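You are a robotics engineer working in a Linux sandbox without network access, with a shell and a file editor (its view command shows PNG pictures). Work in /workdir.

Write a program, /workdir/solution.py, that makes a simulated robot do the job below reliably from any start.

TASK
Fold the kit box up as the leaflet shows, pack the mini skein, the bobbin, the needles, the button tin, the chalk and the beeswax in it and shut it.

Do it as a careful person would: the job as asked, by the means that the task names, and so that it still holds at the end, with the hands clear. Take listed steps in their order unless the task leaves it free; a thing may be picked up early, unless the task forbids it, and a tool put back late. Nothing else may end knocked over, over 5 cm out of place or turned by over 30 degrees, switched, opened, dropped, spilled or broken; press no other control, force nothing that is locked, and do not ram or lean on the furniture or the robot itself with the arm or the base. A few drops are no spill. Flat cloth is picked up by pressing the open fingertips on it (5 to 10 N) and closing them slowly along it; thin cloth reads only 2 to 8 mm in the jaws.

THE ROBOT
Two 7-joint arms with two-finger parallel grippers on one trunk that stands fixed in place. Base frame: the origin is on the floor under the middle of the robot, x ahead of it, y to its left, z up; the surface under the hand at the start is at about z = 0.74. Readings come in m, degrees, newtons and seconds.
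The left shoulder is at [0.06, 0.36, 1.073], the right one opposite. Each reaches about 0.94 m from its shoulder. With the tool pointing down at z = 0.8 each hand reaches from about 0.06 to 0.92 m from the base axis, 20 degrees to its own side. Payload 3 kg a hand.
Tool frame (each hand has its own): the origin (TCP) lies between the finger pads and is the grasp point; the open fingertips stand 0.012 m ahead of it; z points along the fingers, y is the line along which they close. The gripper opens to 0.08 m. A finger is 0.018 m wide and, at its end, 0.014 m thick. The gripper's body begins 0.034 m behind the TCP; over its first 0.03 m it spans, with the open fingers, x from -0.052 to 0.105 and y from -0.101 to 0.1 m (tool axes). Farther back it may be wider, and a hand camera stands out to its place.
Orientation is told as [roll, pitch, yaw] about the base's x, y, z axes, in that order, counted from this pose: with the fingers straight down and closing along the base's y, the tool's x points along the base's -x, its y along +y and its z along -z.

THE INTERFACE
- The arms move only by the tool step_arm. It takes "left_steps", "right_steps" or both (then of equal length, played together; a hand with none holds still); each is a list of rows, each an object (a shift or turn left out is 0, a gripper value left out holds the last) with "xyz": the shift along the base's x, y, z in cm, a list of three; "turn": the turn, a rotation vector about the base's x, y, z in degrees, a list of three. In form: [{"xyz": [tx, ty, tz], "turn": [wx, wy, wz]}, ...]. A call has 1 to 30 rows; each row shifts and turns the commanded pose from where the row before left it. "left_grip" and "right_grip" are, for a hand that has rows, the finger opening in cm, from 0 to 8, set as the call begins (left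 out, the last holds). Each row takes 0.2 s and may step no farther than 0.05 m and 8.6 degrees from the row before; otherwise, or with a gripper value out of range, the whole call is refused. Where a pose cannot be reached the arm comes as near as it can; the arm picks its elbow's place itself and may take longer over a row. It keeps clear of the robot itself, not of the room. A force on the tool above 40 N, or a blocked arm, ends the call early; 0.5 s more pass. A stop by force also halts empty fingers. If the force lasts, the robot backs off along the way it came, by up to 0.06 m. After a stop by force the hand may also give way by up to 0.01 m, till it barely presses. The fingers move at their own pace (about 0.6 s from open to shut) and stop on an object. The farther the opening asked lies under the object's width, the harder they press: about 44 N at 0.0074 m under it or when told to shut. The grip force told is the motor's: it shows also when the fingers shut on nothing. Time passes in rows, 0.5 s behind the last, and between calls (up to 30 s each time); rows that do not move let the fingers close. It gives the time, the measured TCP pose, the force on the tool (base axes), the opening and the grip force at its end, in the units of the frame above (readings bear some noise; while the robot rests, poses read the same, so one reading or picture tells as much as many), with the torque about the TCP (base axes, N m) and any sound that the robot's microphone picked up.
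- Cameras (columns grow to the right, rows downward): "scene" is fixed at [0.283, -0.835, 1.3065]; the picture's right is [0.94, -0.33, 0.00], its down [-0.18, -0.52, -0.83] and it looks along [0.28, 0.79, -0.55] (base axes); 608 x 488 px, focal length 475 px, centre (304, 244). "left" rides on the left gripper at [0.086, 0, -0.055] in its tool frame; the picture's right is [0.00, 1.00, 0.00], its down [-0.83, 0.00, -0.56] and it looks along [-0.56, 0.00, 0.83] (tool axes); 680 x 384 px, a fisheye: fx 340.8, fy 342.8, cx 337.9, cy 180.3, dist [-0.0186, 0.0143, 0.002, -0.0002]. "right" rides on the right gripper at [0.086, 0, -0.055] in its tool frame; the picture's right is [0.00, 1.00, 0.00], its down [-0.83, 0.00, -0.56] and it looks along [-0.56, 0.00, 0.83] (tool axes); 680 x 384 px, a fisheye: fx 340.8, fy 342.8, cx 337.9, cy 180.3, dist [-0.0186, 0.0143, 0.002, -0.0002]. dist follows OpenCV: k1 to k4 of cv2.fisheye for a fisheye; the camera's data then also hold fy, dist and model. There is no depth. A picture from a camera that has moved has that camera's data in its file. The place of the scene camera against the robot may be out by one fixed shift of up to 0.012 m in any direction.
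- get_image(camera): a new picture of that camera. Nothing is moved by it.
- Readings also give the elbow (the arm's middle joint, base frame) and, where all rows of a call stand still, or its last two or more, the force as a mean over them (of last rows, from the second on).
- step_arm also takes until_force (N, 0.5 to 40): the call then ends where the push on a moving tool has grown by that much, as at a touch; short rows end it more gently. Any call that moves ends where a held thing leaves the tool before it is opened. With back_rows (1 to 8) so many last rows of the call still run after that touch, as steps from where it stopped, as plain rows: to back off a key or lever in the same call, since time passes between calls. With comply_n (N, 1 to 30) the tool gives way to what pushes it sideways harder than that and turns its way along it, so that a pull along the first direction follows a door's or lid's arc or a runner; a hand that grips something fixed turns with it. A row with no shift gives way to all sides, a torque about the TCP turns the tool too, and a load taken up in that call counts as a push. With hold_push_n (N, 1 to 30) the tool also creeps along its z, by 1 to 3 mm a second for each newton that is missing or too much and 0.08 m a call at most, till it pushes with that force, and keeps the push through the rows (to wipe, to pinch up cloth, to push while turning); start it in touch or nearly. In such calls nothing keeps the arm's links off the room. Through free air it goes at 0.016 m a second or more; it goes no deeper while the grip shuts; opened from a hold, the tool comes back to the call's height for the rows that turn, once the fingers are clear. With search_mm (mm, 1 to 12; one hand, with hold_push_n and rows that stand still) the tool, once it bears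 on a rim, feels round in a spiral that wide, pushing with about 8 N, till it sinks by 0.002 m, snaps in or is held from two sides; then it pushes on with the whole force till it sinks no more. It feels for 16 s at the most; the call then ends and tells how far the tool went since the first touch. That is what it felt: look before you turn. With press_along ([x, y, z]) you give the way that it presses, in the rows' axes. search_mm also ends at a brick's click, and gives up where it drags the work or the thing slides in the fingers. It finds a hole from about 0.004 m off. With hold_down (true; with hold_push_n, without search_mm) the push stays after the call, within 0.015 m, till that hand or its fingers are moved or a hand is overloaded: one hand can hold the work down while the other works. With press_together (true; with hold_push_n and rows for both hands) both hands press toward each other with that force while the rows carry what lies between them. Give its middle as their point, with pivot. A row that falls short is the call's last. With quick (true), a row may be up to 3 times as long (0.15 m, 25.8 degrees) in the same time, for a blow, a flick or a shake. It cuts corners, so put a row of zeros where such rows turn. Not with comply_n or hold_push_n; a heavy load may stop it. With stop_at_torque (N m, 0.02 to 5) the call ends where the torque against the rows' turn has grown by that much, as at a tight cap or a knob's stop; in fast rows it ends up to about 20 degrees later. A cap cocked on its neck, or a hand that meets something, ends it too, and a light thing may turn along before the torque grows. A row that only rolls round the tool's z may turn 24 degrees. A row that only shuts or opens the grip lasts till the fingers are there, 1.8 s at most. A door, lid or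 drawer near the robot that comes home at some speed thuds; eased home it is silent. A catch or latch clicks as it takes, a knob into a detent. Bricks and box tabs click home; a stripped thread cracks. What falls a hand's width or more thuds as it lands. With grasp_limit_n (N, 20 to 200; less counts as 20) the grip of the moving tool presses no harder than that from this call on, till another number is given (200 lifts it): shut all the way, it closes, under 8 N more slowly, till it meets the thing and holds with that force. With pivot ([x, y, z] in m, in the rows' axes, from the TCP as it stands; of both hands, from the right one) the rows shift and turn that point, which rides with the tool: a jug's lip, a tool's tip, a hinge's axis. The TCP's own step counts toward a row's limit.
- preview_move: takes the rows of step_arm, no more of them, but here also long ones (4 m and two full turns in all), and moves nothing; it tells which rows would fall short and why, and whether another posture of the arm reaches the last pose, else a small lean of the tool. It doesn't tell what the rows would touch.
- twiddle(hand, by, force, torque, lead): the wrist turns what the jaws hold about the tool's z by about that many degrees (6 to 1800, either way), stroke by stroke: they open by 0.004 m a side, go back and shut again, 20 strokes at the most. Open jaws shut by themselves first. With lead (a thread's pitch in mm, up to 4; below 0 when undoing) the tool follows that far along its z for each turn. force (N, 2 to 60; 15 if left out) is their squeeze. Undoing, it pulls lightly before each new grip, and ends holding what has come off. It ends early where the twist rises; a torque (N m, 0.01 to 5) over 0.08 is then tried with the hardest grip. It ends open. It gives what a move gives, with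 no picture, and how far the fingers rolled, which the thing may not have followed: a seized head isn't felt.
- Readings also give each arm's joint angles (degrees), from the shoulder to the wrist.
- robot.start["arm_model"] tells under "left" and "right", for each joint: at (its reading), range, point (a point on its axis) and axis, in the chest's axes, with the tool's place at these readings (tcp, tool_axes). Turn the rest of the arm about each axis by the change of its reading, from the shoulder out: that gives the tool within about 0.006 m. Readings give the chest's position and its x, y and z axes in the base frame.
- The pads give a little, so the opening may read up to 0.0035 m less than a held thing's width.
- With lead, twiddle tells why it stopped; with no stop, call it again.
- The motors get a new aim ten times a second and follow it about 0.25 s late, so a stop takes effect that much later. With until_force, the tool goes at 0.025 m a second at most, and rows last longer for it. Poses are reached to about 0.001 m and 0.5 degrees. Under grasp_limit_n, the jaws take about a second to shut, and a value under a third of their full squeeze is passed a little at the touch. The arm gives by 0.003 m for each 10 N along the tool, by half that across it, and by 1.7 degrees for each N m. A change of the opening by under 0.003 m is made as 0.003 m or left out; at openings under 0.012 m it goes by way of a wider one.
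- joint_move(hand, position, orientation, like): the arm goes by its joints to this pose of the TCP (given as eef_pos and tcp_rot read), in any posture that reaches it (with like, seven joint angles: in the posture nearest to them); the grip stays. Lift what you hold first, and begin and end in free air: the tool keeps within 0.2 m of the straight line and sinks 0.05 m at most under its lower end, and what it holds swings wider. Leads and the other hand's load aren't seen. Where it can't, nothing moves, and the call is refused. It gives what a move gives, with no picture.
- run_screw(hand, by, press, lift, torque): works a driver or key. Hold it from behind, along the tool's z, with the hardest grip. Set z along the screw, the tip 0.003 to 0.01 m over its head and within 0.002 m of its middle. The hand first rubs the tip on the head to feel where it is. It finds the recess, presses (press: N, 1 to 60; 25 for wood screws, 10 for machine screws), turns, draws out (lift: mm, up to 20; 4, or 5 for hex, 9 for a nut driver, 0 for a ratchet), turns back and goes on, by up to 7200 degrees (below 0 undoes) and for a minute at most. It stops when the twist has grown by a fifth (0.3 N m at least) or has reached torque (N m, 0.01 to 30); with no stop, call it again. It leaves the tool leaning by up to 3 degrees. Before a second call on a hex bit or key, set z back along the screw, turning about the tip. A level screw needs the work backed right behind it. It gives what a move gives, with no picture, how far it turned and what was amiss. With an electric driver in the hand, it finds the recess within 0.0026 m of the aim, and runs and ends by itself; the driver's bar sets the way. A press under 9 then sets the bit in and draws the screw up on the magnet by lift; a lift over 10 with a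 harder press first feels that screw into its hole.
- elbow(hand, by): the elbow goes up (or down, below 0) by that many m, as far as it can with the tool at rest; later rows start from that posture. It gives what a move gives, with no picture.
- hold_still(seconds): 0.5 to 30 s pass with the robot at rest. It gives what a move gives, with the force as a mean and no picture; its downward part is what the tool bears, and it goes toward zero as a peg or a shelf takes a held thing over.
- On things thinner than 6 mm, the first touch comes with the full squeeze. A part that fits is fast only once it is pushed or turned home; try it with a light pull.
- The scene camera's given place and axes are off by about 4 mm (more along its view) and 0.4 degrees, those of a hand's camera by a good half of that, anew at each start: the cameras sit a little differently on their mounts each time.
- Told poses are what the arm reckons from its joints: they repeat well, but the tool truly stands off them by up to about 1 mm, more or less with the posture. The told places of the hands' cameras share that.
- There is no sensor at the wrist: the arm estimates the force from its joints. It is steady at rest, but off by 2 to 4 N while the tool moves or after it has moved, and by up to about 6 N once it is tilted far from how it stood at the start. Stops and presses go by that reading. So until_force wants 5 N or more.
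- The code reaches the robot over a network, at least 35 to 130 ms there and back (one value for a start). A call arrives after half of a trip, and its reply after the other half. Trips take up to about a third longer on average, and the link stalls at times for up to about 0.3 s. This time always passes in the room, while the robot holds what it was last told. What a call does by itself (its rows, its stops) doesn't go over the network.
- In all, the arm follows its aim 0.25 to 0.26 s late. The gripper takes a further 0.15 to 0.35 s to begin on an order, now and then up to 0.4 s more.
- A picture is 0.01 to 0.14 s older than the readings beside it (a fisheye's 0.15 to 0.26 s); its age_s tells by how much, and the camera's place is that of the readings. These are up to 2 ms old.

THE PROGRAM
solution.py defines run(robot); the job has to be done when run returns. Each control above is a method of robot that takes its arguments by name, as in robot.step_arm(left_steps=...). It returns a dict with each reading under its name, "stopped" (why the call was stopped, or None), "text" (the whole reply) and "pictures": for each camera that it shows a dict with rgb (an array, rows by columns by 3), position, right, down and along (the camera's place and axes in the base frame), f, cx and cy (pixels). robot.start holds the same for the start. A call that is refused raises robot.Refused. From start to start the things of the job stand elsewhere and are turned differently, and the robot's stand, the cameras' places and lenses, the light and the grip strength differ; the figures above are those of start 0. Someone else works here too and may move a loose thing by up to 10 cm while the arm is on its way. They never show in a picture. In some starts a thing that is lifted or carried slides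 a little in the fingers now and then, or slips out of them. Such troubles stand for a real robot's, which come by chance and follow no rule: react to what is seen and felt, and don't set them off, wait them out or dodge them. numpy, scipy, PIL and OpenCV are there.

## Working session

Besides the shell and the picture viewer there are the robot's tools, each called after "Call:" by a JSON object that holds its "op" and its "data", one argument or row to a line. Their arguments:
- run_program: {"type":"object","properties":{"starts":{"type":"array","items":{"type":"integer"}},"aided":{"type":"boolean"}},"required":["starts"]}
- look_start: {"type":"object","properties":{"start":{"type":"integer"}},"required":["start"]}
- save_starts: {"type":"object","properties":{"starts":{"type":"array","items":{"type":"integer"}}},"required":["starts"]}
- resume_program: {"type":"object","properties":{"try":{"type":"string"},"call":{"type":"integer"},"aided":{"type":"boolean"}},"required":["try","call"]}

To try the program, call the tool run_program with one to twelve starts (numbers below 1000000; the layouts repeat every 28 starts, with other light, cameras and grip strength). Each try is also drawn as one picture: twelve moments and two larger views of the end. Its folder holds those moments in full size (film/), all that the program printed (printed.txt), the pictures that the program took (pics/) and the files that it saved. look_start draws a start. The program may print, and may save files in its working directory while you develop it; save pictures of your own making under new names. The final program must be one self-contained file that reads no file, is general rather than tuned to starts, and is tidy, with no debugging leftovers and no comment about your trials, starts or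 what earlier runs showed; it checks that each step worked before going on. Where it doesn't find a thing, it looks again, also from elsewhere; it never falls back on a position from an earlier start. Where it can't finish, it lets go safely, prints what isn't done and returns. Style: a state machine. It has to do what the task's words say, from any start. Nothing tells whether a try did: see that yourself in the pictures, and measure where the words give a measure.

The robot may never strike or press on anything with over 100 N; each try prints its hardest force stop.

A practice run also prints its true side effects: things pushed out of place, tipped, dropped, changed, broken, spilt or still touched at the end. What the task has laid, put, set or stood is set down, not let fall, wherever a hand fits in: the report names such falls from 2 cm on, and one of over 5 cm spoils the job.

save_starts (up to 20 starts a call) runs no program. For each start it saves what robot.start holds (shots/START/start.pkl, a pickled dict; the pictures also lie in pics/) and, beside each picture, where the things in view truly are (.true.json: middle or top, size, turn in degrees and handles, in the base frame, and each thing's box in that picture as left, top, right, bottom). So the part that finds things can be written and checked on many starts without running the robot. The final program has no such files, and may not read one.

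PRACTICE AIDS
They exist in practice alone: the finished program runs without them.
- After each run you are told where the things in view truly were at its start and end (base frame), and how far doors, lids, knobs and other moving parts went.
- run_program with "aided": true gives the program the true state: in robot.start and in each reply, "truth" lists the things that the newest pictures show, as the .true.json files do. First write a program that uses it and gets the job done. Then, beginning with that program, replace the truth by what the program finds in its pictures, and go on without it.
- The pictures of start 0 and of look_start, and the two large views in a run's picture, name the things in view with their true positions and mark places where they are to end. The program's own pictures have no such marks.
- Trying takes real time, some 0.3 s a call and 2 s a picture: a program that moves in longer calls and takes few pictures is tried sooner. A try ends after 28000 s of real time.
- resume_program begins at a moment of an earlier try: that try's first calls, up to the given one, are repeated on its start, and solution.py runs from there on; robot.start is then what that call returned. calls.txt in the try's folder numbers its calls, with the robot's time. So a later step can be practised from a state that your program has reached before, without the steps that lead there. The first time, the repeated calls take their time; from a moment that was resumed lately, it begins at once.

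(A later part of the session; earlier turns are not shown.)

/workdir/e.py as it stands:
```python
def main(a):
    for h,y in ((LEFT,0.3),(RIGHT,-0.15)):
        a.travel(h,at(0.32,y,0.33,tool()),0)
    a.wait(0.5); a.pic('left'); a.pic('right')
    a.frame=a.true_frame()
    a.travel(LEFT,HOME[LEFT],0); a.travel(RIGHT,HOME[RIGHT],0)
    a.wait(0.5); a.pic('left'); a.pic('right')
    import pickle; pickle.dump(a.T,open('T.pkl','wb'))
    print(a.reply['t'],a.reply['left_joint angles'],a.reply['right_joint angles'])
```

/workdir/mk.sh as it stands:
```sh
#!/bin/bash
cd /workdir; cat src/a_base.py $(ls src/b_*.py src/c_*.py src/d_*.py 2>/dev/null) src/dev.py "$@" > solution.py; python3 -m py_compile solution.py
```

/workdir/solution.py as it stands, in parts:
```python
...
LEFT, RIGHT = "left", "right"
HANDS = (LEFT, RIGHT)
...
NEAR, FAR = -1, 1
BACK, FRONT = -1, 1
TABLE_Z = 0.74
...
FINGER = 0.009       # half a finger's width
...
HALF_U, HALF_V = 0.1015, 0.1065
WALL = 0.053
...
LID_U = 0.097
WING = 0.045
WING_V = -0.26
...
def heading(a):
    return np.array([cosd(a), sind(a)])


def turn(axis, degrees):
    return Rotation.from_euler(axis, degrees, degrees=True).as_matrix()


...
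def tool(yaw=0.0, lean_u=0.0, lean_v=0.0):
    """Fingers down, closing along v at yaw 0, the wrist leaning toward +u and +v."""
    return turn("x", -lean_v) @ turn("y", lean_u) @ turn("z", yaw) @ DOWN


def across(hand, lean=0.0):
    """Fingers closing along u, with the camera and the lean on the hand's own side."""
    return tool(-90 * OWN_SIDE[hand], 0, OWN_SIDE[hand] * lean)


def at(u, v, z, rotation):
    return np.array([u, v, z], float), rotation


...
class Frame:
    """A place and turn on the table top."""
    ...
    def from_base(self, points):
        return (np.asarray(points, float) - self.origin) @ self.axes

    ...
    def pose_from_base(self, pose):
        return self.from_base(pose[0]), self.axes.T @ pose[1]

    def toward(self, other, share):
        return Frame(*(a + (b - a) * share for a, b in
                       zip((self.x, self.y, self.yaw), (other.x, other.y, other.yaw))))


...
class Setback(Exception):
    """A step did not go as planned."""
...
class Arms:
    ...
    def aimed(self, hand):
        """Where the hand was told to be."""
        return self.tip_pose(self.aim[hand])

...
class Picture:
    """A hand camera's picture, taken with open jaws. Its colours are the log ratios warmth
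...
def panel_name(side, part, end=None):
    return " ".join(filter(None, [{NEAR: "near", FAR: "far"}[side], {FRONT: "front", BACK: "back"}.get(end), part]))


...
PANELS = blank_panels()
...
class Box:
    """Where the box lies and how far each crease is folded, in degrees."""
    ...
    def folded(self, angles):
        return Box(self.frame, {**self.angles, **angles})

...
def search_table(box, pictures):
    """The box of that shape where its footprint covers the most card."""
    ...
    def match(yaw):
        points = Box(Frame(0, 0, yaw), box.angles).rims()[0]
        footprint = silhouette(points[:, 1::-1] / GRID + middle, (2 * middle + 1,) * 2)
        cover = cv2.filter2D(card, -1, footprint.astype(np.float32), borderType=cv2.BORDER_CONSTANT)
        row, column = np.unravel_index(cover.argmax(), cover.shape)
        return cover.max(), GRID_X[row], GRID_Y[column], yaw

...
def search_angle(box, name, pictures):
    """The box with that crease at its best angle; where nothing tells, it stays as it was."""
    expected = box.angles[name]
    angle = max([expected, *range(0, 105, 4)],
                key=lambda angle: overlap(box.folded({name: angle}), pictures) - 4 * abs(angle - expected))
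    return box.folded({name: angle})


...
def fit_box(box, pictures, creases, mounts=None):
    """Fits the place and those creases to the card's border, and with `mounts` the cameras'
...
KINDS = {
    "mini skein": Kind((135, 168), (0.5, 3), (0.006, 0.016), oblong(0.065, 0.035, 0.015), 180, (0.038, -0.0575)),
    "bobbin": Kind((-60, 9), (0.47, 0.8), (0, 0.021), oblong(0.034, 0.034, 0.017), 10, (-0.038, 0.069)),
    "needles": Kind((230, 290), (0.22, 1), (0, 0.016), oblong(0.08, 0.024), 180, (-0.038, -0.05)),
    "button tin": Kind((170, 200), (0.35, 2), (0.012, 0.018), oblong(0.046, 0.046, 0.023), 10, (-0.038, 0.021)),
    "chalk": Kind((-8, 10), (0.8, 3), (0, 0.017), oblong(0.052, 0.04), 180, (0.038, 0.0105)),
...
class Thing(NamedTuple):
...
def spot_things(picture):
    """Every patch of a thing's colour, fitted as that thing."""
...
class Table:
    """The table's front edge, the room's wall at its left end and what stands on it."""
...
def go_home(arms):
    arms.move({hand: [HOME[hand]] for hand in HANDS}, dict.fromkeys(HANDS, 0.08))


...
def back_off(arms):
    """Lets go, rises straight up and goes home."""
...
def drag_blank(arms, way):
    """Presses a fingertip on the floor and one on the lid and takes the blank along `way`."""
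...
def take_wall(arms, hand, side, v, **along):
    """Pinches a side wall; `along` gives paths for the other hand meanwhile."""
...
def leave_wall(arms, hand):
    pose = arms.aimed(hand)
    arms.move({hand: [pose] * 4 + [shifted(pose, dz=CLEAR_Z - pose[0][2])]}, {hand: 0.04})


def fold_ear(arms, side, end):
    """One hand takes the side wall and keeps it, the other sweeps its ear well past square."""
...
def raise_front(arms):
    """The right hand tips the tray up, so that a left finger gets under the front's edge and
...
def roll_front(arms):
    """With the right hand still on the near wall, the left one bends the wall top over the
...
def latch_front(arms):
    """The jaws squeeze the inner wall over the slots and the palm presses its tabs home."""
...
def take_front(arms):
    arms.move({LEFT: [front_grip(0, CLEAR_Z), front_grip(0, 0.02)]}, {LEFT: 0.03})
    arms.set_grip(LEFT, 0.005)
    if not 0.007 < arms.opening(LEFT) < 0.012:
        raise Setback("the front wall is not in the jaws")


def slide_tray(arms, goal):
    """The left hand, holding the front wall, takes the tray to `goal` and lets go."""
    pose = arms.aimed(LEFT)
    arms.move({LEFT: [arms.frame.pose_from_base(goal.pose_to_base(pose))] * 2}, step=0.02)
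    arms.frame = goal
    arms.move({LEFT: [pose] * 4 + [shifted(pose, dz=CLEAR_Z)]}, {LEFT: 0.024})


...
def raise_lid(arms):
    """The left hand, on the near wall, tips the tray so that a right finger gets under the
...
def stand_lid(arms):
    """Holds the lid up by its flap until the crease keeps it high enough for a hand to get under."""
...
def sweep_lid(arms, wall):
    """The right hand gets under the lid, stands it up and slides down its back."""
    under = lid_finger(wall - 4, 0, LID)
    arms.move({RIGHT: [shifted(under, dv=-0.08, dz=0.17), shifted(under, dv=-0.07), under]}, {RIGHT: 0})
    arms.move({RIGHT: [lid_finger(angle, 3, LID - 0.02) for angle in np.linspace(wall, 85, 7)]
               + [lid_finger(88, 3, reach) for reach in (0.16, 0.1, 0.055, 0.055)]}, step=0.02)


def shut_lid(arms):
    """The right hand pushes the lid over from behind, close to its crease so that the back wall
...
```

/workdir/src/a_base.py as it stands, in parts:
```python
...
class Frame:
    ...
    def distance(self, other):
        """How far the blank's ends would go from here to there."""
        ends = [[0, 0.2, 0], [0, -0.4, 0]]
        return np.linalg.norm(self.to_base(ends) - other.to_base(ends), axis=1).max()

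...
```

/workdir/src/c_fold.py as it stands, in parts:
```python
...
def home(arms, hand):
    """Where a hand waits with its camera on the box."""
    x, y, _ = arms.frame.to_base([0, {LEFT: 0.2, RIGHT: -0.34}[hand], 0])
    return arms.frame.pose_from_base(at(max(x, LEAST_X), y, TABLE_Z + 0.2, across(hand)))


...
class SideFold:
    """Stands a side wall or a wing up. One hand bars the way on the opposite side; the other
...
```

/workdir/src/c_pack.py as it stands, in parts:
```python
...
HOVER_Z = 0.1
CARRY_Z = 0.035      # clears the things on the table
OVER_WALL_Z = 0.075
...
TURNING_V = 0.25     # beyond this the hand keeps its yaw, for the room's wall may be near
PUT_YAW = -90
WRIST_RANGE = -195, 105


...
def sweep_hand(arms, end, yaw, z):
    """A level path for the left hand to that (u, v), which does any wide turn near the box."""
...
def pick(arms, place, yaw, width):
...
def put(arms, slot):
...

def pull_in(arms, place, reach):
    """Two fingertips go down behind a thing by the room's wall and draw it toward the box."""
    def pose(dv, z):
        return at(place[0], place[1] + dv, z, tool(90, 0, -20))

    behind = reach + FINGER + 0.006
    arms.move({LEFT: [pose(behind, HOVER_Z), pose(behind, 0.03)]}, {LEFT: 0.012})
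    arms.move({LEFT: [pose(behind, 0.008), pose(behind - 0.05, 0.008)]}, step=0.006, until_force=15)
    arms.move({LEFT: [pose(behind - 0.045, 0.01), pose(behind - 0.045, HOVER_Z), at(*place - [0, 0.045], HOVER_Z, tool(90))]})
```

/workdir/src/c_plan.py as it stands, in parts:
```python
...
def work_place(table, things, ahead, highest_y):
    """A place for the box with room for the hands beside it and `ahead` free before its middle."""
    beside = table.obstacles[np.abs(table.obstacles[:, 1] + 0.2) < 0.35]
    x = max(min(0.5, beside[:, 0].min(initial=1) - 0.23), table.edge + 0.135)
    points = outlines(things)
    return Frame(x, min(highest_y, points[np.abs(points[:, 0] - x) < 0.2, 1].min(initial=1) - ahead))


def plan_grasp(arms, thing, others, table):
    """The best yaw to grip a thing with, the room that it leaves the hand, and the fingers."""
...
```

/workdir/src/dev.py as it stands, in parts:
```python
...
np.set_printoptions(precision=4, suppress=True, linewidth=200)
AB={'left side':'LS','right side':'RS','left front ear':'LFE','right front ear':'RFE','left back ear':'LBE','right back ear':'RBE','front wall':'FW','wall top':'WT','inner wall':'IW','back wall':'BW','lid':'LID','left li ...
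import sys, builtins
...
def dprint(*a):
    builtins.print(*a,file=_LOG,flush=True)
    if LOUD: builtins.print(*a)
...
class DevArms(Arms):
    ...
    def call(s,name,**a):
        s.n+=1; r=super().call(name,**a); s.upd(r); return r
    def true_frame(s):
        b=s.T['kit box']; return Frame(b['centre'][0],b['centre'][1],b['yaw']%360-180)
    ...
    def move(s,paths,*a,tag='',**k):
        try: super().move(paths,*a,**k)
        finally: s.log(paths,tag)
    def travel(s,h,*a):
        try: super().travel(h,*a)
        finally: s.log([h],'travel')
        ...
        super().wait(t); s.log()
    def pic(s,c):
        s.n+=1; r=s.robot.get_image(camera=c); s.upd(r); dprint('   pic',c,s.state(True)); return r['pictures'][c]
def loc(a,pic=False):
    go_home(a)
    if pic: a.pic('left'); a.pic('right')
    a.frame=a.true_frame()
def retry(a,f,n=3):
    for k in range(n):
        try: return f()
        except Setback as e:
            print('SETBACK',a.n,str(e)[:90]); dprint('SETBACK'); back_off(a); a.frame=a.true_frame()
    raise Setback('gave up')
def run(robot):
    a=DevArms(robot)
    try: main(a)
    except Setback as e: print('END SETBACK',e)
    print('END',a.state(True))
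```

```bash
cd /workdir; python3 - <<'E'
s=open('src/c_pack.py').read()
a=s.index('def pull_in')
s=s[:a]+'''def pull_in(arms, thing, yaw, room):
    """Two fingertips go down behind a thing and draw it toward the camera's side at that yaw.
    They keep within `room` beyond its middle."""
    place, way = arms.frame.from_base([*thing.place, 0])[:2], heading(yaw)
    outline = (thing.outline() - thing.place) @ turn("z", yaw + arms.frame.yaw)[:2, :2]
    outline = np.linspace(outline, np.roll(outline, 1, axis=0), 12).reshape(-1, 2)
    behind = min(room, outline[np.abs(outline[:, 1]) > 0.011, 0].max() + FINGER + 0.006)

    def pose(along, z, lean=-12):
        return at(*place + along * way, z, turn("z", yaw) @ tool(0, lean))

    arms.move({LEFT: sweep_hand(arms, place, yaw, HOVER_Z) + [pose(0, HOVER_Z), pose(behind, 0.06), pose(behind, 0.03)]},
              {LEFT: 0.028})
    arms.move({LEFT: [pose(behind, 0.008), pose(behind - PULL - 0.01, 0.008)]}, step=0.006, until_force=12)
    arms.move({LEFT: [pose(behind - PULL, 0.012), pose(behind - PULL, 0.06), pose(-PULL, HOVER_Z, 0)]})
'''
s=s.replace("PUT_YAW = -90\n","PUT_YAW = -90\nPULL = 0.04\n")
open('src/c_pack.py','w').write(s)
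E
cat > src/d_job.py <<'E'


# ----------------------------------------------------------------------------------- looking

SUPPORT = 0.7        # the share of the box's border that has to be where it is expected
IN_SHAPE, HALF_HIDDEN = 0.003, 0.009   # misfits of a thing in full view and of one in the box
LOOKOUTS = (0.32, 0.5, 0.4)


class Eyes:
    """Keeps track of the box, the things and the table with the two hand cameras."""

    def __init__(self, arms):
        self.arms = arms
        self.mounts = dict.fromkeys(HANDS, np.zeros(6))
        self.table_colours = dict.fromkeys(HANDS)
        self.box = Box(Frame(), {})
        self.things = {}
        self.table = None
        self.lookouts = 0

    def develop(self, hand, shot):
        picture = Picture(hand, shot, self.mounts[hand], self.table_colours[hand])
        self.table_colours[hand] = picture.table
        return picture

    def picture(self, hand):
        return self.develop(hand, self.arms.call("get_image", camera=hand)["pictures"][hand])

    def overlook(self, hands=HANDS):
        """Pictures of the table from high up, each time from another place."""
        x = LOOKOUTS[self.lookouts % len(LOOKOUTS)]
        self.lookouts += 1
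        for hand in hands:
            pose = at(x, {LEFT: 0.3, RIGHT: -0.15}[hand], TABLE_Z + 0.33, tool())
            self.arms.travel(hand, self.arms.frame.pose_from_base(pose), 0)
        self.arms.move({hand: [self.arms.aimed(hand)] * 2 for hand in hands}, dict.fromkeys(hands, 0.08))
        return [self.picture(hand) for hand in hands]

    def in_tray(self, thing):
        return np.all(np.abs(self.box.frame.from_base([*thing.place, 0])[:2]) < HALF_U)

    def note_things(self, pictures):
        """Takes each thing's nearest sighting on the table, and forgets a thing that has gone."""
        edge = self.table.edge if self.table else 0.2
        sightings = [thing for picture in pictures for thing in spot_things(picture)
                     if thing.misfit < IN_SHAPE and thing.distance < 0.8
                     and thing.place[0] > edge and -0.6 < thing.place[1] < 0.65]
        found = {thing.name: thing for thing in sorted(sightings, key=lambda thing: -thing.distance)}
        self.things.update(found)
        return found

    def survey(self):
        """Finds the flat blank, the cameras' true places on the hands, the things and the table."""
        pictures = self.overlook() + [self.develop(hand, self.arms.robot.start["pictures"][hand]) for hand in HANDS]
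        self.box = search_table(self.box, pictures)
        self.arms.frame = self.box.frame
        for hand in HANDS:
            self.arms.travel(hand, home(self.arms, hand), 0)
        go_home(self.arms)
        pictures += [self.picture(hand) for hand in HANDS]
        mounts = dict(self.mounts)
        self.box, support = fit_box(self.box, pictures, [], mounts)
        if support < SUPPORT:
            raise Setback("the flat box is not in sight")
        self.mounts = mounts
        self.note_things(pictures)
        self.table = Table(pictures, self.box, self.things.values())

    def refit(self, box, pictures, doubtful):
        for name in doubtful:
            box = search_angle(box, name, pictures)
        return fit_box(box, pictures, [name for name, angle in box.angles.items() if angle or name in doubtful])

    def track_box(self, pictures, doubtful=()):
        """Updates the box from these pictures; tells whether it is about where it was."""
        box, support = self.refit(self.box, pictures, doubtful)
        if support < SUPPORT:
            box, support = self.refit(search_table(self.box, pictures), pictures, doubtful)
        if support < SUPPORT:
            box, support = self.refit(box, pictures, list(PANELS)[1:])
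        if support < SUPPORT:
            raise Setback("the box is not in sight")
        stayed = box.frame.distance(self.box.frame) < 0.04
        self.box, self.arms.frame = box, box.frame
        return stayed

    def find_box(self, *doubtful):
        """Looks at the box from both ends and measures the creases in doubt."""
        self.box = Box(self.arms.frame, self.box.angles)
        for _ in range(3):
            go_home(self.arms)
            try:
                if self.track_box([self.picture(hand) for hand in HANDS], doubtful):
                    return self.box.angles
            except Setback:
                self.track_box(self.overlook(), doubtful)
        raise Setback("the box does not keep its place")

    def expect(self, angles):
        self.box = self.box.folded(angles)


# ----------------------------------------------------------------------------------- the job

UPRIGHT = 84
ROLLED = {"front wall": 90, "wall top": 82, "inner wall": 98}
SHUT = {"back wall": 89, "lid": 92, "flap": 88}


class Job:
    """A state machine. A state looks whether its step is done and then names the next state;
    else it does some of that step and stays. A setback also keeps it in its state."""

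    def __init__(self, robot):
        self.arms = Arms(robot)
        self.eyes = Eyes(self.arms)
        self.packed = set()
        self.latched = False
        self.states = {  # what is left to do in each, and how often it may be entered
            self.survey: ("find the box and the things", 4),
            self.place_blank: ("lay the flat box where the hands can work on it", 7),
            self.fold_sides: ("fold the side walls up", 8),
            self.fold_front_ears: ("fold the front ears in", 5),
            self.fold_front: ("fold the front wall and lock its tabs", 6),
            self.fold_back: ("fold the back ears, the back wall and the flap", 6),
            self.fold_wings: ("fold the lid's wings", 8),
            self.pack: ("pack the things", 24),
            self.shut: ("shut the lid", 5),
        }

    def run(self):
        state, entries = self.survey, dict.fromkeys(self.states, 0)
        while state and entries[state] < self.states[state][1]:
            entries[state] += 1
            try:
                state = state() or None
            except Setback as setback:
                print(f"Setback while trying to {self.states[state][0]}: {setback}")
                self.recover()
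        if state:
            order = list(self.states)
            print("Not done:", "; ".join(self.states[each][0] for each in order[order.index(state):]))
        else:
            print("The box is folded, packed and shut.")

    def recover(self):
        for _ in range(3):
            try:
                return back_off(self.arms)
            except Setback as setback:
                print(f"Setback while backing off: {setback}")

    def place_for(self, ahead, highest_y):
        loose = [thing for thing in self.eyes.things.values() if thing.name not in self.packed]
        return work_place(self.eyes.table, loose, ahead, highest_y)

    def survey(self):
        if not self.eyes.table:
            self.eyes.survey()
        else:
            self.eyes.note_things(self.eyes.overlook([LEFT]))
            self.arms.travel(LEFT, home(self.arms, LEFT), 0)
        return self.place_blank if len(self.eyes.things) == len(KINDS) or self.eyes.lookouts > 2 else self.survey

    def place_blank(self):
        self.eyes.find_box()
        frame, goal = self.arms.frame, self.place_for(0.275, -0.12)
        if frame.distance(goal) < 0.015:
            return self.fold_sides
        drag_blank(self.arms, [frame.toward(goal, share) for share in (0.4, 0.8, 1.12)])
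        self.arms.frame = goal
        return self.place_blank

    def fold_sides(self):
        names = {side: panel_name(side, "wall") for side in (NEAR, FAR)}
        angles = self.eyes.find_box(*names.values())
        for side, name in names.items():
            if angles[name] < UPRIGHT:
                SideFold(self.arms, side, HALF_U, WALL, 0, angles[names[-side]] < 45).run(angles[name], 147, 15)
                self.eyes.expect({name: 87})
                return self.fold_sides
        return self.fold_front_ears

    def ears_out(self, end):
        names = {side: panel_name(side, "ear", end) for side in (FAR, NEAR)}
        angles = self.eyes.find_box(*names.values())
        return [side for side, name in names.items() if angles[name] < 60]

    def fold_front_ears(self):
        sides = self.ears_out(FRONT)
        for side in sides:
            fold_ear(self.arms, side, FRONT)
            self.eyes.expect({panel_name(side, "ear", FRONT): 92})
            leave_wall(self.arms, RIGHT)
        return self.fold_front_ears if sides else self.fold_front

    def fold_front(self):
        angles = self.eyes.find_box(*ROLLED)
        if self.latched and angles["front wall"] > 80 and angles["inner wall"] > 80:
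            return self.fold_back
        self.latched = False
        raise_front(self.arms)
        self.eyes.expect({"front wall": 44})
        roll_front(self.arms)
        latch_front(self.arms)
        self.latched = True
        self.eyes.expect(ROLLED)
        leave_wall(self.arms, RIGHT)
        slide_tray(self.arms, self.place_for(0.143, 0))
        return self.fold_front

    def fold_back(self):
        for side in self.ears_out(BACK):
            fold_ear(self.arms, side, BACK)
            self.eyes.expect({panel_name(side, "ear", BACK): 92})
            leave_wall(self.arms, LEFT)
            return self.fold_back
        if self.eyes.box.angles["flap"] and self.eyes.find_box("flap")["flap"] > 30:
            return self.fold_wings
        take_wall(self.arms, LEFT, NEAR, 0.065)
        raise_lid(self.arms)
        self.eyes.expect({"back wall": 1, "flap": 50})
        return self.fold_back

    def fold_wings(self):
        names = {side: panel_name(side, "wing") for side in (NEAR, FAR)}
        angles = self.eyes.find_box(*names.values())
        for side, name in names.items():
            if angles[name] < 89:
                SideFold(self.arms, side, LID_U, WING, WING_V, angles[names[-side]] < 45).run(angles[name], 162, 6)
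                self.eyes.expect({name: 95})
                return self.fold_wings
        take_front(self.arms)
        slide_tray(self.arms, self.place_for(0.25, -0.11))
        self.eyes.find_box()
        return self.pack

    def pack(self):
        waiting = [name for name in KINDS if name not in self.packed]
        if not waiting:
            self.check_contents()
            return self.shut if len(self.packed) == len(KINDS) else self.pack
        name = waiting[0]
        if name not in self.eyes.things:
            self.eyes.note_things(self.eyes.overlook([LEFT]))
            self.arms.travel(LEFT, home(self.arms, LEFT), 0)
        else:
            self.fetch(name)
        return self.pack

    def plan(self, thing):
        others = [other for other in self.eyes.things.values() if other.name not in self.packed | {thing.name}]
        return plan_grasp(self.arms, thing, others, self.eyes.table)

    def hover_over(self, name):
        """Takes the left hand over a thing until a close look finds it under the open jaws."""
        arms = self.arms
        for _ in range(4):
            known = self.eyes.things.pop(name)
            yaw, room, _ = self.plan(known)
            if room < 0.004:
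                yaw = 90 if known.place[1] > self.eyes.table.end - 0.15 else 0
            place = arms.frame.from_base([*known.place, 0])[:2]
            path = sweep_hand(arms, place, yaw, HOVER_Z)
            arms.move({LEFT: path + path[-1:] * 2}, {LEFT: 0.08})
            thing = self.eyes.note_things([self.eyes.picture(LEFT)]).get(name)
            if not thing:
                raise Setback(f"the {name} is not where it was")
            if np.linalg.norm(thing.place - known.place) < 0.02:
                return thing, yaw
        raise Setback(f"the {name} does not keep its place")

    def fetch(self, name):
        arms, kind = self.arms, KINDS[name]
        thing, look_yaw = self.hover_over(name)
        yaw, room, _ = self.plan(thing)
        if room < 0.004:
            pull_yaw = 90 if thing.place[1] > self.eyes.table.end - 0.15 else 0
            pull_in(arms, thing, pull_yaw, self.eyes.table.end + WALL_GAP - thing.place[1] - 0.045 if pull_yaw else 1)
            self.eyes.things[name] = thing._replace(place=thing.place - PULL * heading(pull_yaw))
            return
        place = arms.frame.from_base([*thing.place, 0])[:2]
        arms.move({LEFT: sweep_hand(arms, place, yaw, HOVER_Z)})
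        pick(arms, place, yaw, kind.width)
        before = (kind.slot[0], HALF_V + 0.06)
        arms.move({LEFT: sweep_hand(arms, (before[0], before[1] + 0.03), PUT_YAW, CARRY_Z)
                   + [at(*before, OVER_WALL_Z, tool(PUT_YAW))]})
        self.eyes.track_box([self.eyes.picture(RIGHT)])
        put(arms, kind.slot)
        self.packed.add(name)

    def check_contents(self):
        arms = self.arms
        self.eyes.find_box()
        arms.move({RIGHT: [at(0, -0.1, 0.2, across(RIGHT))] * 3})
        seen = {thing.name for hand in HANDS for thing in spot_things(self.eyes.picture(hand))
                if thing.misfit < HALF_HIDDEN and self.eyes.in_tray(thing)}
        for name in self.packed - seen:
            del self.eyes.things[name]
        self.packed = seen

    def shut(self):
        angles = self.eyes.find_box("back wall", "lid")
        if angles["back wall"] > 80 and angles["lid"] > 85:
            return None
        stand_lid(self.arms)
        self.eyes.expect({"back wall": 24})
        self.arms.move({RIGHT: [home(self.arms, RIGHT)] * 3}, {RIGHT: 0.08})
        self.eyes.track_box([self.eyes.picture(RIGHT)], ["back wall"])
        sweep_lid(self.arms, self.eyes.box.angles["back wall"] + self.eyes.box.angles["lid"])
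        self.eyes.expect(SHUT)
        shut_lid(self.arms)
        return self.shut


def run(robot):
    Job(robot).run()
E
python3 - <<'E'
s=open('/workdir/src/dev.py').read()
a=s.index("    def pic(s,c):")
s=s[:a]+'''    def pic(s,c):
        r=s.call('get_image',camera=c); dprint('   pic',c,s.state(True)); return r['pictures'][c]
LONG={'RS':'near wall','LS':'far wall','RFE':'near front ear','LFE':'far front ear','RBE':'near back ear','LBE':'far back ear','FW':'front wall','WT':'wall top','IW':'inner wall','BW':'back wall','LID':'lid','RW':'near wing','LW':'far wing','FL':'flap'}
import time, pickle
class DevEyes(Eyes):
    def report(s,tag):
        a=s.arms; m=f'   == {tag} #{a.n} ({s.box.frame.x:.3f},{s.box.frame.y:.3f},{s.box.frame.yaw:.1f}) q={s.q:.2f}'
        if 'kit box' in a.T:
            t=a.true_frame(); m+=f' err {(s.box.frame.x-t.x)*1e3:.1f},{(s.box.frame.y-t.y)*1e3:.1f},{s.box.frame.yaw-t.yaw:.1f}'
        m+=' '+' '.join(f'{k}={s.box.angles[n]:.0f}'+(f'/{a.A[k]:.0f}' if k in a.A else '') for k,n in LONG.items() if s.box.angles[n] or abs(a.A.get(k,0))>1)
        dprint(m)
    q=0
    def refit(s,*x):
        b,s.q=super().refit(*x); return b,s.q
    def track_box(s,*x):
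        t=time.process_time()
        try: return super().track_box(*x)
        finally: s.report(f'track {time.process_time()-t:.1f}s')
    def survey(s):
        super().survey(); s.report('survey'); dprint('   table',s.table.edge,s.table.end,len(s.table.obstacles),{h:(m*1e3).round(1) for h,m in s.mounts.items()})
    def note_things(s,p):
        f=super().note_things(p); T=s.arms.T
        dprint('   things',' '.join(f"{n[:4]}"+(f"({(t.place[0]-T[n]['centre'][0])*1e3:.0f},{(t.place[1]-T[n]['centre'][1])*1e3:.0f})" if n in T else f"{t.place.round(3)}")+f"m{t.misfit*1e3:.1f}" for n,t in f.items()))
        return f
_Arms,_Eyes=Arms,Eyes
Arms,Eyes=DevArms,DevEyes
def print(*a):
    builtins.print(*a); dprint('***',*a)
def save(j,tag):
    e=j.eyes; pickle.dump(dict(mounts=e.mounts,tc=e.table_colours,frame=(j.arms.frame.x,j.arms.frame.y,j.arms.frame.yaw),angles=e.box.angles,things={n:tuple(t) for n,t in e.things.items()},table=e.table and e.table.__dict__,packed=j.packed,latched=j.latched),open(f'state_{j.arms.n:03d}_{tag}.pkl','wb'))
def load(j,d):
    e=j.eyes; e.mounts=d['mounts']; e.table_colours=d['tc']; j.arms.frame=Frame(*d['frame']); e.box=Box(j.arms.frame,d['angles']); e.things={n:Thing(*t) for n,t in d['things'].items()}
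    e.table=Table.__new__(Table); e.table.__dict__=d['table']; j.packed=d['packed']; j.latched=d['latched']
STATES=['survey','place_blank','fold_sides','fold_front_ears','fold_front','fold_back','fold_wings','pack','shut']
class Stop(Exception): pass
STOP=None; RESUME=None; MAXSET=6
def wrap(name):
    f=getattr(Job,name)
    def g(j):
        dprint(f'=== {name} #{j.arms.n}'); save(j,name)
        if name==STOP or j.setbacks>=MAXSET: raise Stop
        try: return f(j)
        except Setback: j.setbacks+=1; raise
    setattr(Job,name,g)
for _n in STATES: wrap(_n)
Job.setbacks=0
def run(robot):
    j=Job(robot)
    try:
        if RESUME:
            import base64,zlib
            load(j,pickle.loads(zlib.decompress(base64.b64decode(RESUME[1])))); j.arms.n=RESUME[2]; j.run(getattr(j,RESUME[0]))
        else: j.run(j.survey)
    except Stop: print('stopped')
    print('END',j.arms.state(True))
'''
open('/workdir/src/dev.py','w').write(s)
s=open('/workdir/src/d_job.py').read()
s=s.replace('''    def run(self):
        state, entries = self.survey, dict.fromkeys(self.states, 0)''','''    def run(self, state):
        entries = dict.fromkeys(self.states, 0)''').replace("    Job(robot).run()","    job = Job(robot)\n    job.run(job.survey)").replace("state = state() or None","state = state()")
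open('/workdir/src/d_job.py','w').write(s)
E
cat > res.py <<'E'
# usage: res.py runs/X/state_NNN_name.pkl [extra python lines] -> e.py, builds solution
import sys,zlib,base64,re,os
f=sys.argv[1]; n,name=re.match(r'state_(\d+)_(\w+)\.pkl',os.path.basename(f)).groups()
open('/workdir/e.py','w').write(f"RESUME=({name!r},{base64.b64encode(zlib.compress(open(f,'rb').read()))!r},{int(n)})\n"+'\n'.join(sys.argv[2:])+'\n')
os.system('/workdir/mk.sh e.py'); print('resume at call',int(n))
E
echo "MAXSET=4" > e.py; ./mk.sh e.py; python3 -m pyflakes solution.py 2>/dev/null | head
```

```text
(no output)
```

Call:
{"op": "run_program", "data": {
  "starts": [17],
  "aided": true
}}

```text
start 17: the program ran to its end; ended at 246 s after 133 calls; force stops 0; side effects: none; picture: runs/083_start17/film.png
truly, at the start (base frame, m): kit box middle [0.39, -0.028, 0.741], turned 180.0 degrees; mini skein middle [0.378, 0.307, 0.75], turned -179.0 degrees; kit box inside top [0.39, -0.029, 0.743], turned 180.0 degrees; bobbin middle [0.335, 0.394, 0.75], turned 33.0 degrees; needles middle [0.418, 0.424, 0.748], turned 176.0 degrees; button tin middle [0.512, 0.305, 0.749], turned -69.0 degrees; chalk middle [0.543, 0.21, 0.748], turned -179.0 degrees; beeswax middle [0.298, 0.285, 0.748], turned 73.0 degrees; kit box left front ear middle [0.519, 0.104, 0.741], turned to -0.0 degrees (shut 90.0, open 0.0); kit box front wall middle [0.391, 0.106, 0.741], turned to -0.0 degrees (shut 90.0, open 0.0); kit box wall top middle [0.391, 0.136, 0.741], turned to -0.0 degrees (shut 90.0, open 0.0); kit box left side middle [0.518, -0.028, 0.741], turned to 0.0 degrees (shut 90.0, open 0.0); kit box inner wall middle [0.391, 0.165, 0.741], turned to 0.0 degrees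 (shut 90.0, open 0.0); kit box right front ear middle [0.263, 0.106, 0.741], turned to -0.0 degrees (shut 90.0, open 0.0); kit box right side middle [0.262, -0.027, 0.741], turned to 0.0 degrees (shut 90.0, open 0.0); kit box left back ear middle [0.518, -0.161, 0.741], turned to 0.0 degrees (shut 90.0, open 0.0)
truly, at the end (base frame, m): kit box middle [0.41, -0.191, 0.742], turned -178.0 degrees; mini skein middle [0.378, 0.307, 0.75], turned -179.0 degrees; kit box inside top [0.41, -0.193, 0.743], turned -178.0 degrees; bobbin middle [0.335, 0.394, 0.75], turned 33.0 degrees; needles middle [0.418, 0.424, 0.748], turned 176.0 degrees; button tin middle [0.512, 0.305, 0.749], turned -69.0 degrees; chalk middle [0.543, 0.21, 0.748], turned -179.0 degrees; beeswax middle [0.298, 0.285, 0.748], turned 73.0 degrees; kit box inner wall middle [0.403, -0.016, 0.793], turned to 1.3 degrees (shut 90.0, open 0.0); kit box wall top middle [0.403, -0.039, 0.775], turned to 1.2 degrees (shut 90.0, open 0.0); kit box front wall middle [0.404, -0.063, 0.757], turned to 36.4 degrees (shut 90.0, open 0.0); kit box left front ear middle [0.478, -0.086, 0.769], turned to 92.5 degrees (shut 90.0, open 0.0); kit box lid flap middle [0.425, -0.576, 0.742], turned to 0.1 degrees (shut 90.0, open 0.0); kit box lid middle [0.42, -0.452, 0.741], turned to 0.0 degrees (shut 90.0, open 0.0); kit box right front ear middle [0.332, -0.092, 0.769], turned to 91.3 degrees (shut 90.0, open 0.0); kit box left lid wing middle [0.538, -0.451, 0.742], turned to 0.3 degrees (shut 90.0, open 0.0)
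truly, parts that move: kit box left front ear turns from 90 (shut) to 0 (open) degrees: -0 at the start, -27.8 to 161.6 on the way, 92.5 at the end; kit box front wall turns from 90 (shut) to 0 (open) degrees: -0 at the start, -0 to 77.9 on the way, 36.4 at the end; kit box wall top turns from 90 (shut) to 0 (open) degrees: -0 at the start, -0 to 6.9 on the way, 1.2 at the end; kit box left side turns from 90 (shut) to 0 (open) degrees: 0 at the start, 0 to 148 on the way, 88.5 at the end; kit box inner wall turns from 90 (shut) to 0 (open) degrees: 0 at the start, 0 to 6.1 on the way, 1.3 at the end; kit box right front ear turns from 90 (shut) to 0 (open) degrees: -0 at the start, -27.2 to 159.5 on the way, 91.3 at the end; kit box right side turns from 90 (shut) to 0 (open) degrees: 0 at the start, 0 to 147.3 on the way, 87.8 at the end; kit box left back ear turns from 90 (shut) to 0 (open) degrees: 0 at the start, -28.3 to 0.1 on the way, -13.2 at the end
Setback while trying to fold the front wall and lock its tabs: the left hand fell short
Setback while backing off: the right hand fell short
Setback while backing off: the right hand fell short
Setback while backing off: the right hand fell short
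Setback while trying to fold the front wall and lock its tabs: the right hand fell short
Setback while backing off: the right hand fell short
Setback while trying to fold the front wall and lock its tabs: the right hand fell short
Setback while backing off: the right hand fell short
Setback while trying to fold the front wall and lock its tabs: the right hand fell short
Setback while backing off: the right hand fell short
stopped
END  | -1,1 y-0 LFE=92 FW=36 WT=1 LS=88 IW=1 RFE=91 RS=88 LBE=-13 RBE=-12 BW=0 RW=1 LID=0 FL=0 LW=0
```

```bash
cd /workdir; d=$(ls -d runs/* | tail -1); grep -E '==|\*\*\*|things|table|STOP|\[' $d/log.txt | cut -c1-220 | tail -70
```

```text
=== survey #0
   things need(1,-1)m1.1 bobb(2,-0)m1.1 butt(0,-1)m0.3 mini(-0,-1)m1.9 chal(1,-1)m1.0 bees(1,-1)m0.7
   == survey #10 (0.391,-0.028,-0.3) q=0.00 err 1.2,0.0,-0.3 
   table 0.23400000000000012 0.5280000000000011 19743 {'left': array([ 0.8,  0.3, -1. , -0.5, -0.4, -2. ]), 'right': array([ 0.7,  2. , -1.4,  4.6, -2.5, -0.5])}
=== place_blank #10
   == track 0.1s #13 (0.391,-0.028,-0.3) q=0.97 err 1.1,0.1,-0.3 
=== place_blank #17
   == track 0.1s #20 (0.400,-0.127,0.4) q=0.96 err 1.4,-0.0,0.4 
=== fold_sides #20
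   == track 0.1s #23 (0.400,-0.127,0.4) q=0.97 err 1.5,-0.3,0.4 RS=1/0 LS=0/0
=== fold_sides #42
   == track 0.2s #45 (0.401,-0.127,0.4) q=0.92 err 1.2,-0.4,0.4 RS=87/88 LS=1/-0 RFE=0/-12 RBE=0/-12
=== fold_sides #63
   == track 0.2s #66 (0.403,-0.129,0.2) q=0.87 err 1.2,-0.6,0.2 RS=88/88 LS=88/88 RFE=0/-12 LFE=0/-13 RBE=0/-12 LBE=0/-13
=== fold_front_ears #66
   == track 0.2s #69 (0.403,-0.129,0.1) q=0.94 err 1.2,-0.8,0.1 RS=88/88 LS=88/88 RFE=-12/-12 LFE=-12/-13 RBE=0/-12 LBE=0/-13
=== fold_front_ears #83
   == track 0.2s #86 (0.404,-0.129,0.2) q=0.94 err 1.4,-0.0,0.2 RS=89/88 LS=89/88 RFE=91/92 LFE=92/93 RBE=0/-12 LBE=0/-13
=== fold_front #86
   == track 0.2s #89 (0.404,-0.129,0.1) q=0.94 err 1.3,-0.1,0.1 RS=89/88 LS=89/88 RFE=90/92 LFE=91/93 RBE=0/-12 LBE=0/-13 FW=3/0 WT=-5/-0 IW=-4/-0
191s #96 raise_fron L -60,99,101 F0,2,-4 w40.2 s-2 [left hand out of reach, approached as far as the arm can: row 15 (row 15: the arm would meet the other arm; short by 0.009 m and 1.0 degrees)] | 1,-1 y-0 FW=78
*** Setback while trying to fold the front wall and lock its tabs: the left hand fell short
195s #98 back_off L -53,126,129 F2,-1,-5 w40.2 s-1 R -106,-97,96 F0,-1,1 w39.8 s51 [right hand out of reach, approached as far as the arm can: row 5 (row 5: joint 4 at its end (1 is at the shoulder); short by 0.02 m and 
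*** Setback while backing off: the right hand fell short
196s #99 back_off L -50,138,131 F-0,0,-2 w40.2 s-1 R -105,-99,96 F1,-0,1 w39.8 s52 [right hand out of reach, approached as far as the arm can: row 1 (row 1: joint 4 at its end (1 is at the shoulder); short by 0.01 m and 
*** Setback while backing off: the right hand fell short
197s #100 back_off L -48,150,130 F1,-2,-2 w40.2 s-0 R -104,-102,96 F0,-1,1 w39.8 s52 [right hand out of reach, approached as far as the arm can: row 1 (row 1: joint 4 at its end (1 is at the shoulder); short by 0.01 m an
*** Setback while backing off: the right hand fell short
=== fold_front #100
   == track 0.9s #103 (0.411,-0.192,2.3) q=0.94 err 0.9,-0.8,0.3 RS=88/88 LS=89/88 RFE=90/91 LFE=91/92 RBE=0/-12 LBE=0/-13 FW=38/36 WT=-1/1 IW=0/1
   == track 0.2s #106 (0.411,-0.192,2.3) q=0.99 err 0.7,-1.1,0.3 RS=89/88 LS=89/88 RFE=90/91 LFE=91/92 RBE=0/-12 LBE=0/-13 FW=38/36 WT=-2/1 IW=1/1
207s #108 take_wall R -99,-84,114 F1,-1,1 w39.8 s73 L -59,231,124 F0,-1,-2 w40.2 s-0 [right hand out of reach, approached as far as the arm can: row 12 (row 12: joint 4 at its end (1 is at the shoulder); short by 0.011 m
*** Setback while trying to fold the front wall and lock its tabs: the right hand fell short
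208s #109 back_off L -57,251,132 F1,-2,-2 w40.2 s1 R -99,-96,113 F0,0,1 w39.8 s76 [right hand out of reach, approached as far as the arm can: row 2 (row 2: joint 4 at its end (1 is at the shoulder); short by 0.016 m and 
*** Setback while backing off: the right hand fell short
=== fold_front #113
   == track 0.2s #116 (0.411,-0.192,2.3) q=0.99 err 0.5,-1.0,0.3 RS=89/88 LS=89/88 RFE=90/91 LFE=91/92 RBE=0/-12 LBE=0/-13 FW=38/36 WT=-3/1 IW=2/1
222s #118 take_wall R -99,-87,114 F2,-2,0 w39.8 s74 L -59,230,124 F-0,-1,-1 w40.2 s-0 [right hand out of reach, approached as far as the arm can: row 12 (row 12: joint 4 at its end (1 is at the shoulder); short by 0.013 
*** Setback while trying to fold the front wall and lock its tabs: the right hand fell short
223s #119 back_off L -57,252,132 F0,-2,-3 w40.2 s1 R -99,-98,114 F0,1,1 w39.8 s76 [right hand out of reach, approached as far as the arm can: row 2 (row 2: joint 4 at its end (1 is at the shoulder); short by 0.016 m and 
*** Setback while backing off: the right hand fell short
=== fold_front #123
   == track 0.2s #126 (0.411,-0.192,2.3) q=0.98 err 0.5,-0.9,0.3 RS=89/88 LS=89/88 RFE=90/91 LFE=92/92 RBE=0/-12 LBE=0/-13 FW=38/36 WT=-4/1 IW=3/1
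237s #128 take_wall R -99,-86,114 F2,0,0 w39.8 s74 L -60,230,124 F3,0,-2 w40.2 s-0 [right hand out of reach, approached as far as the arm can: row 12 (row 12: joint 4 at its end (1 is at the shoulder); short by 0.013 m a
*** Setback while trying to fold the front wall and lock its tabs: the right hand fell short
238s #129 back_off L -58,252,132 F-1,-0,-2 w40.2 s1 R -99,-97,113 F1,-2,1 w39.8 s76 [right hand out of reach, approached as far as the arm can: row 2 (row 2: joint 4 at its end (1 is at the shoulder); short by 0.016 m an
*** Setback while backing off: the right hand fell short
=== fold_front #133
*** stopped
*** END  | -1,1 y-0 LFE=92 FW=36 WT=1 LS=88 IW=1 RFE=91 RS=88 LBE=-13 RBE=-12 BW=0 RW=1 LID=0 FL=0 LW=0
```

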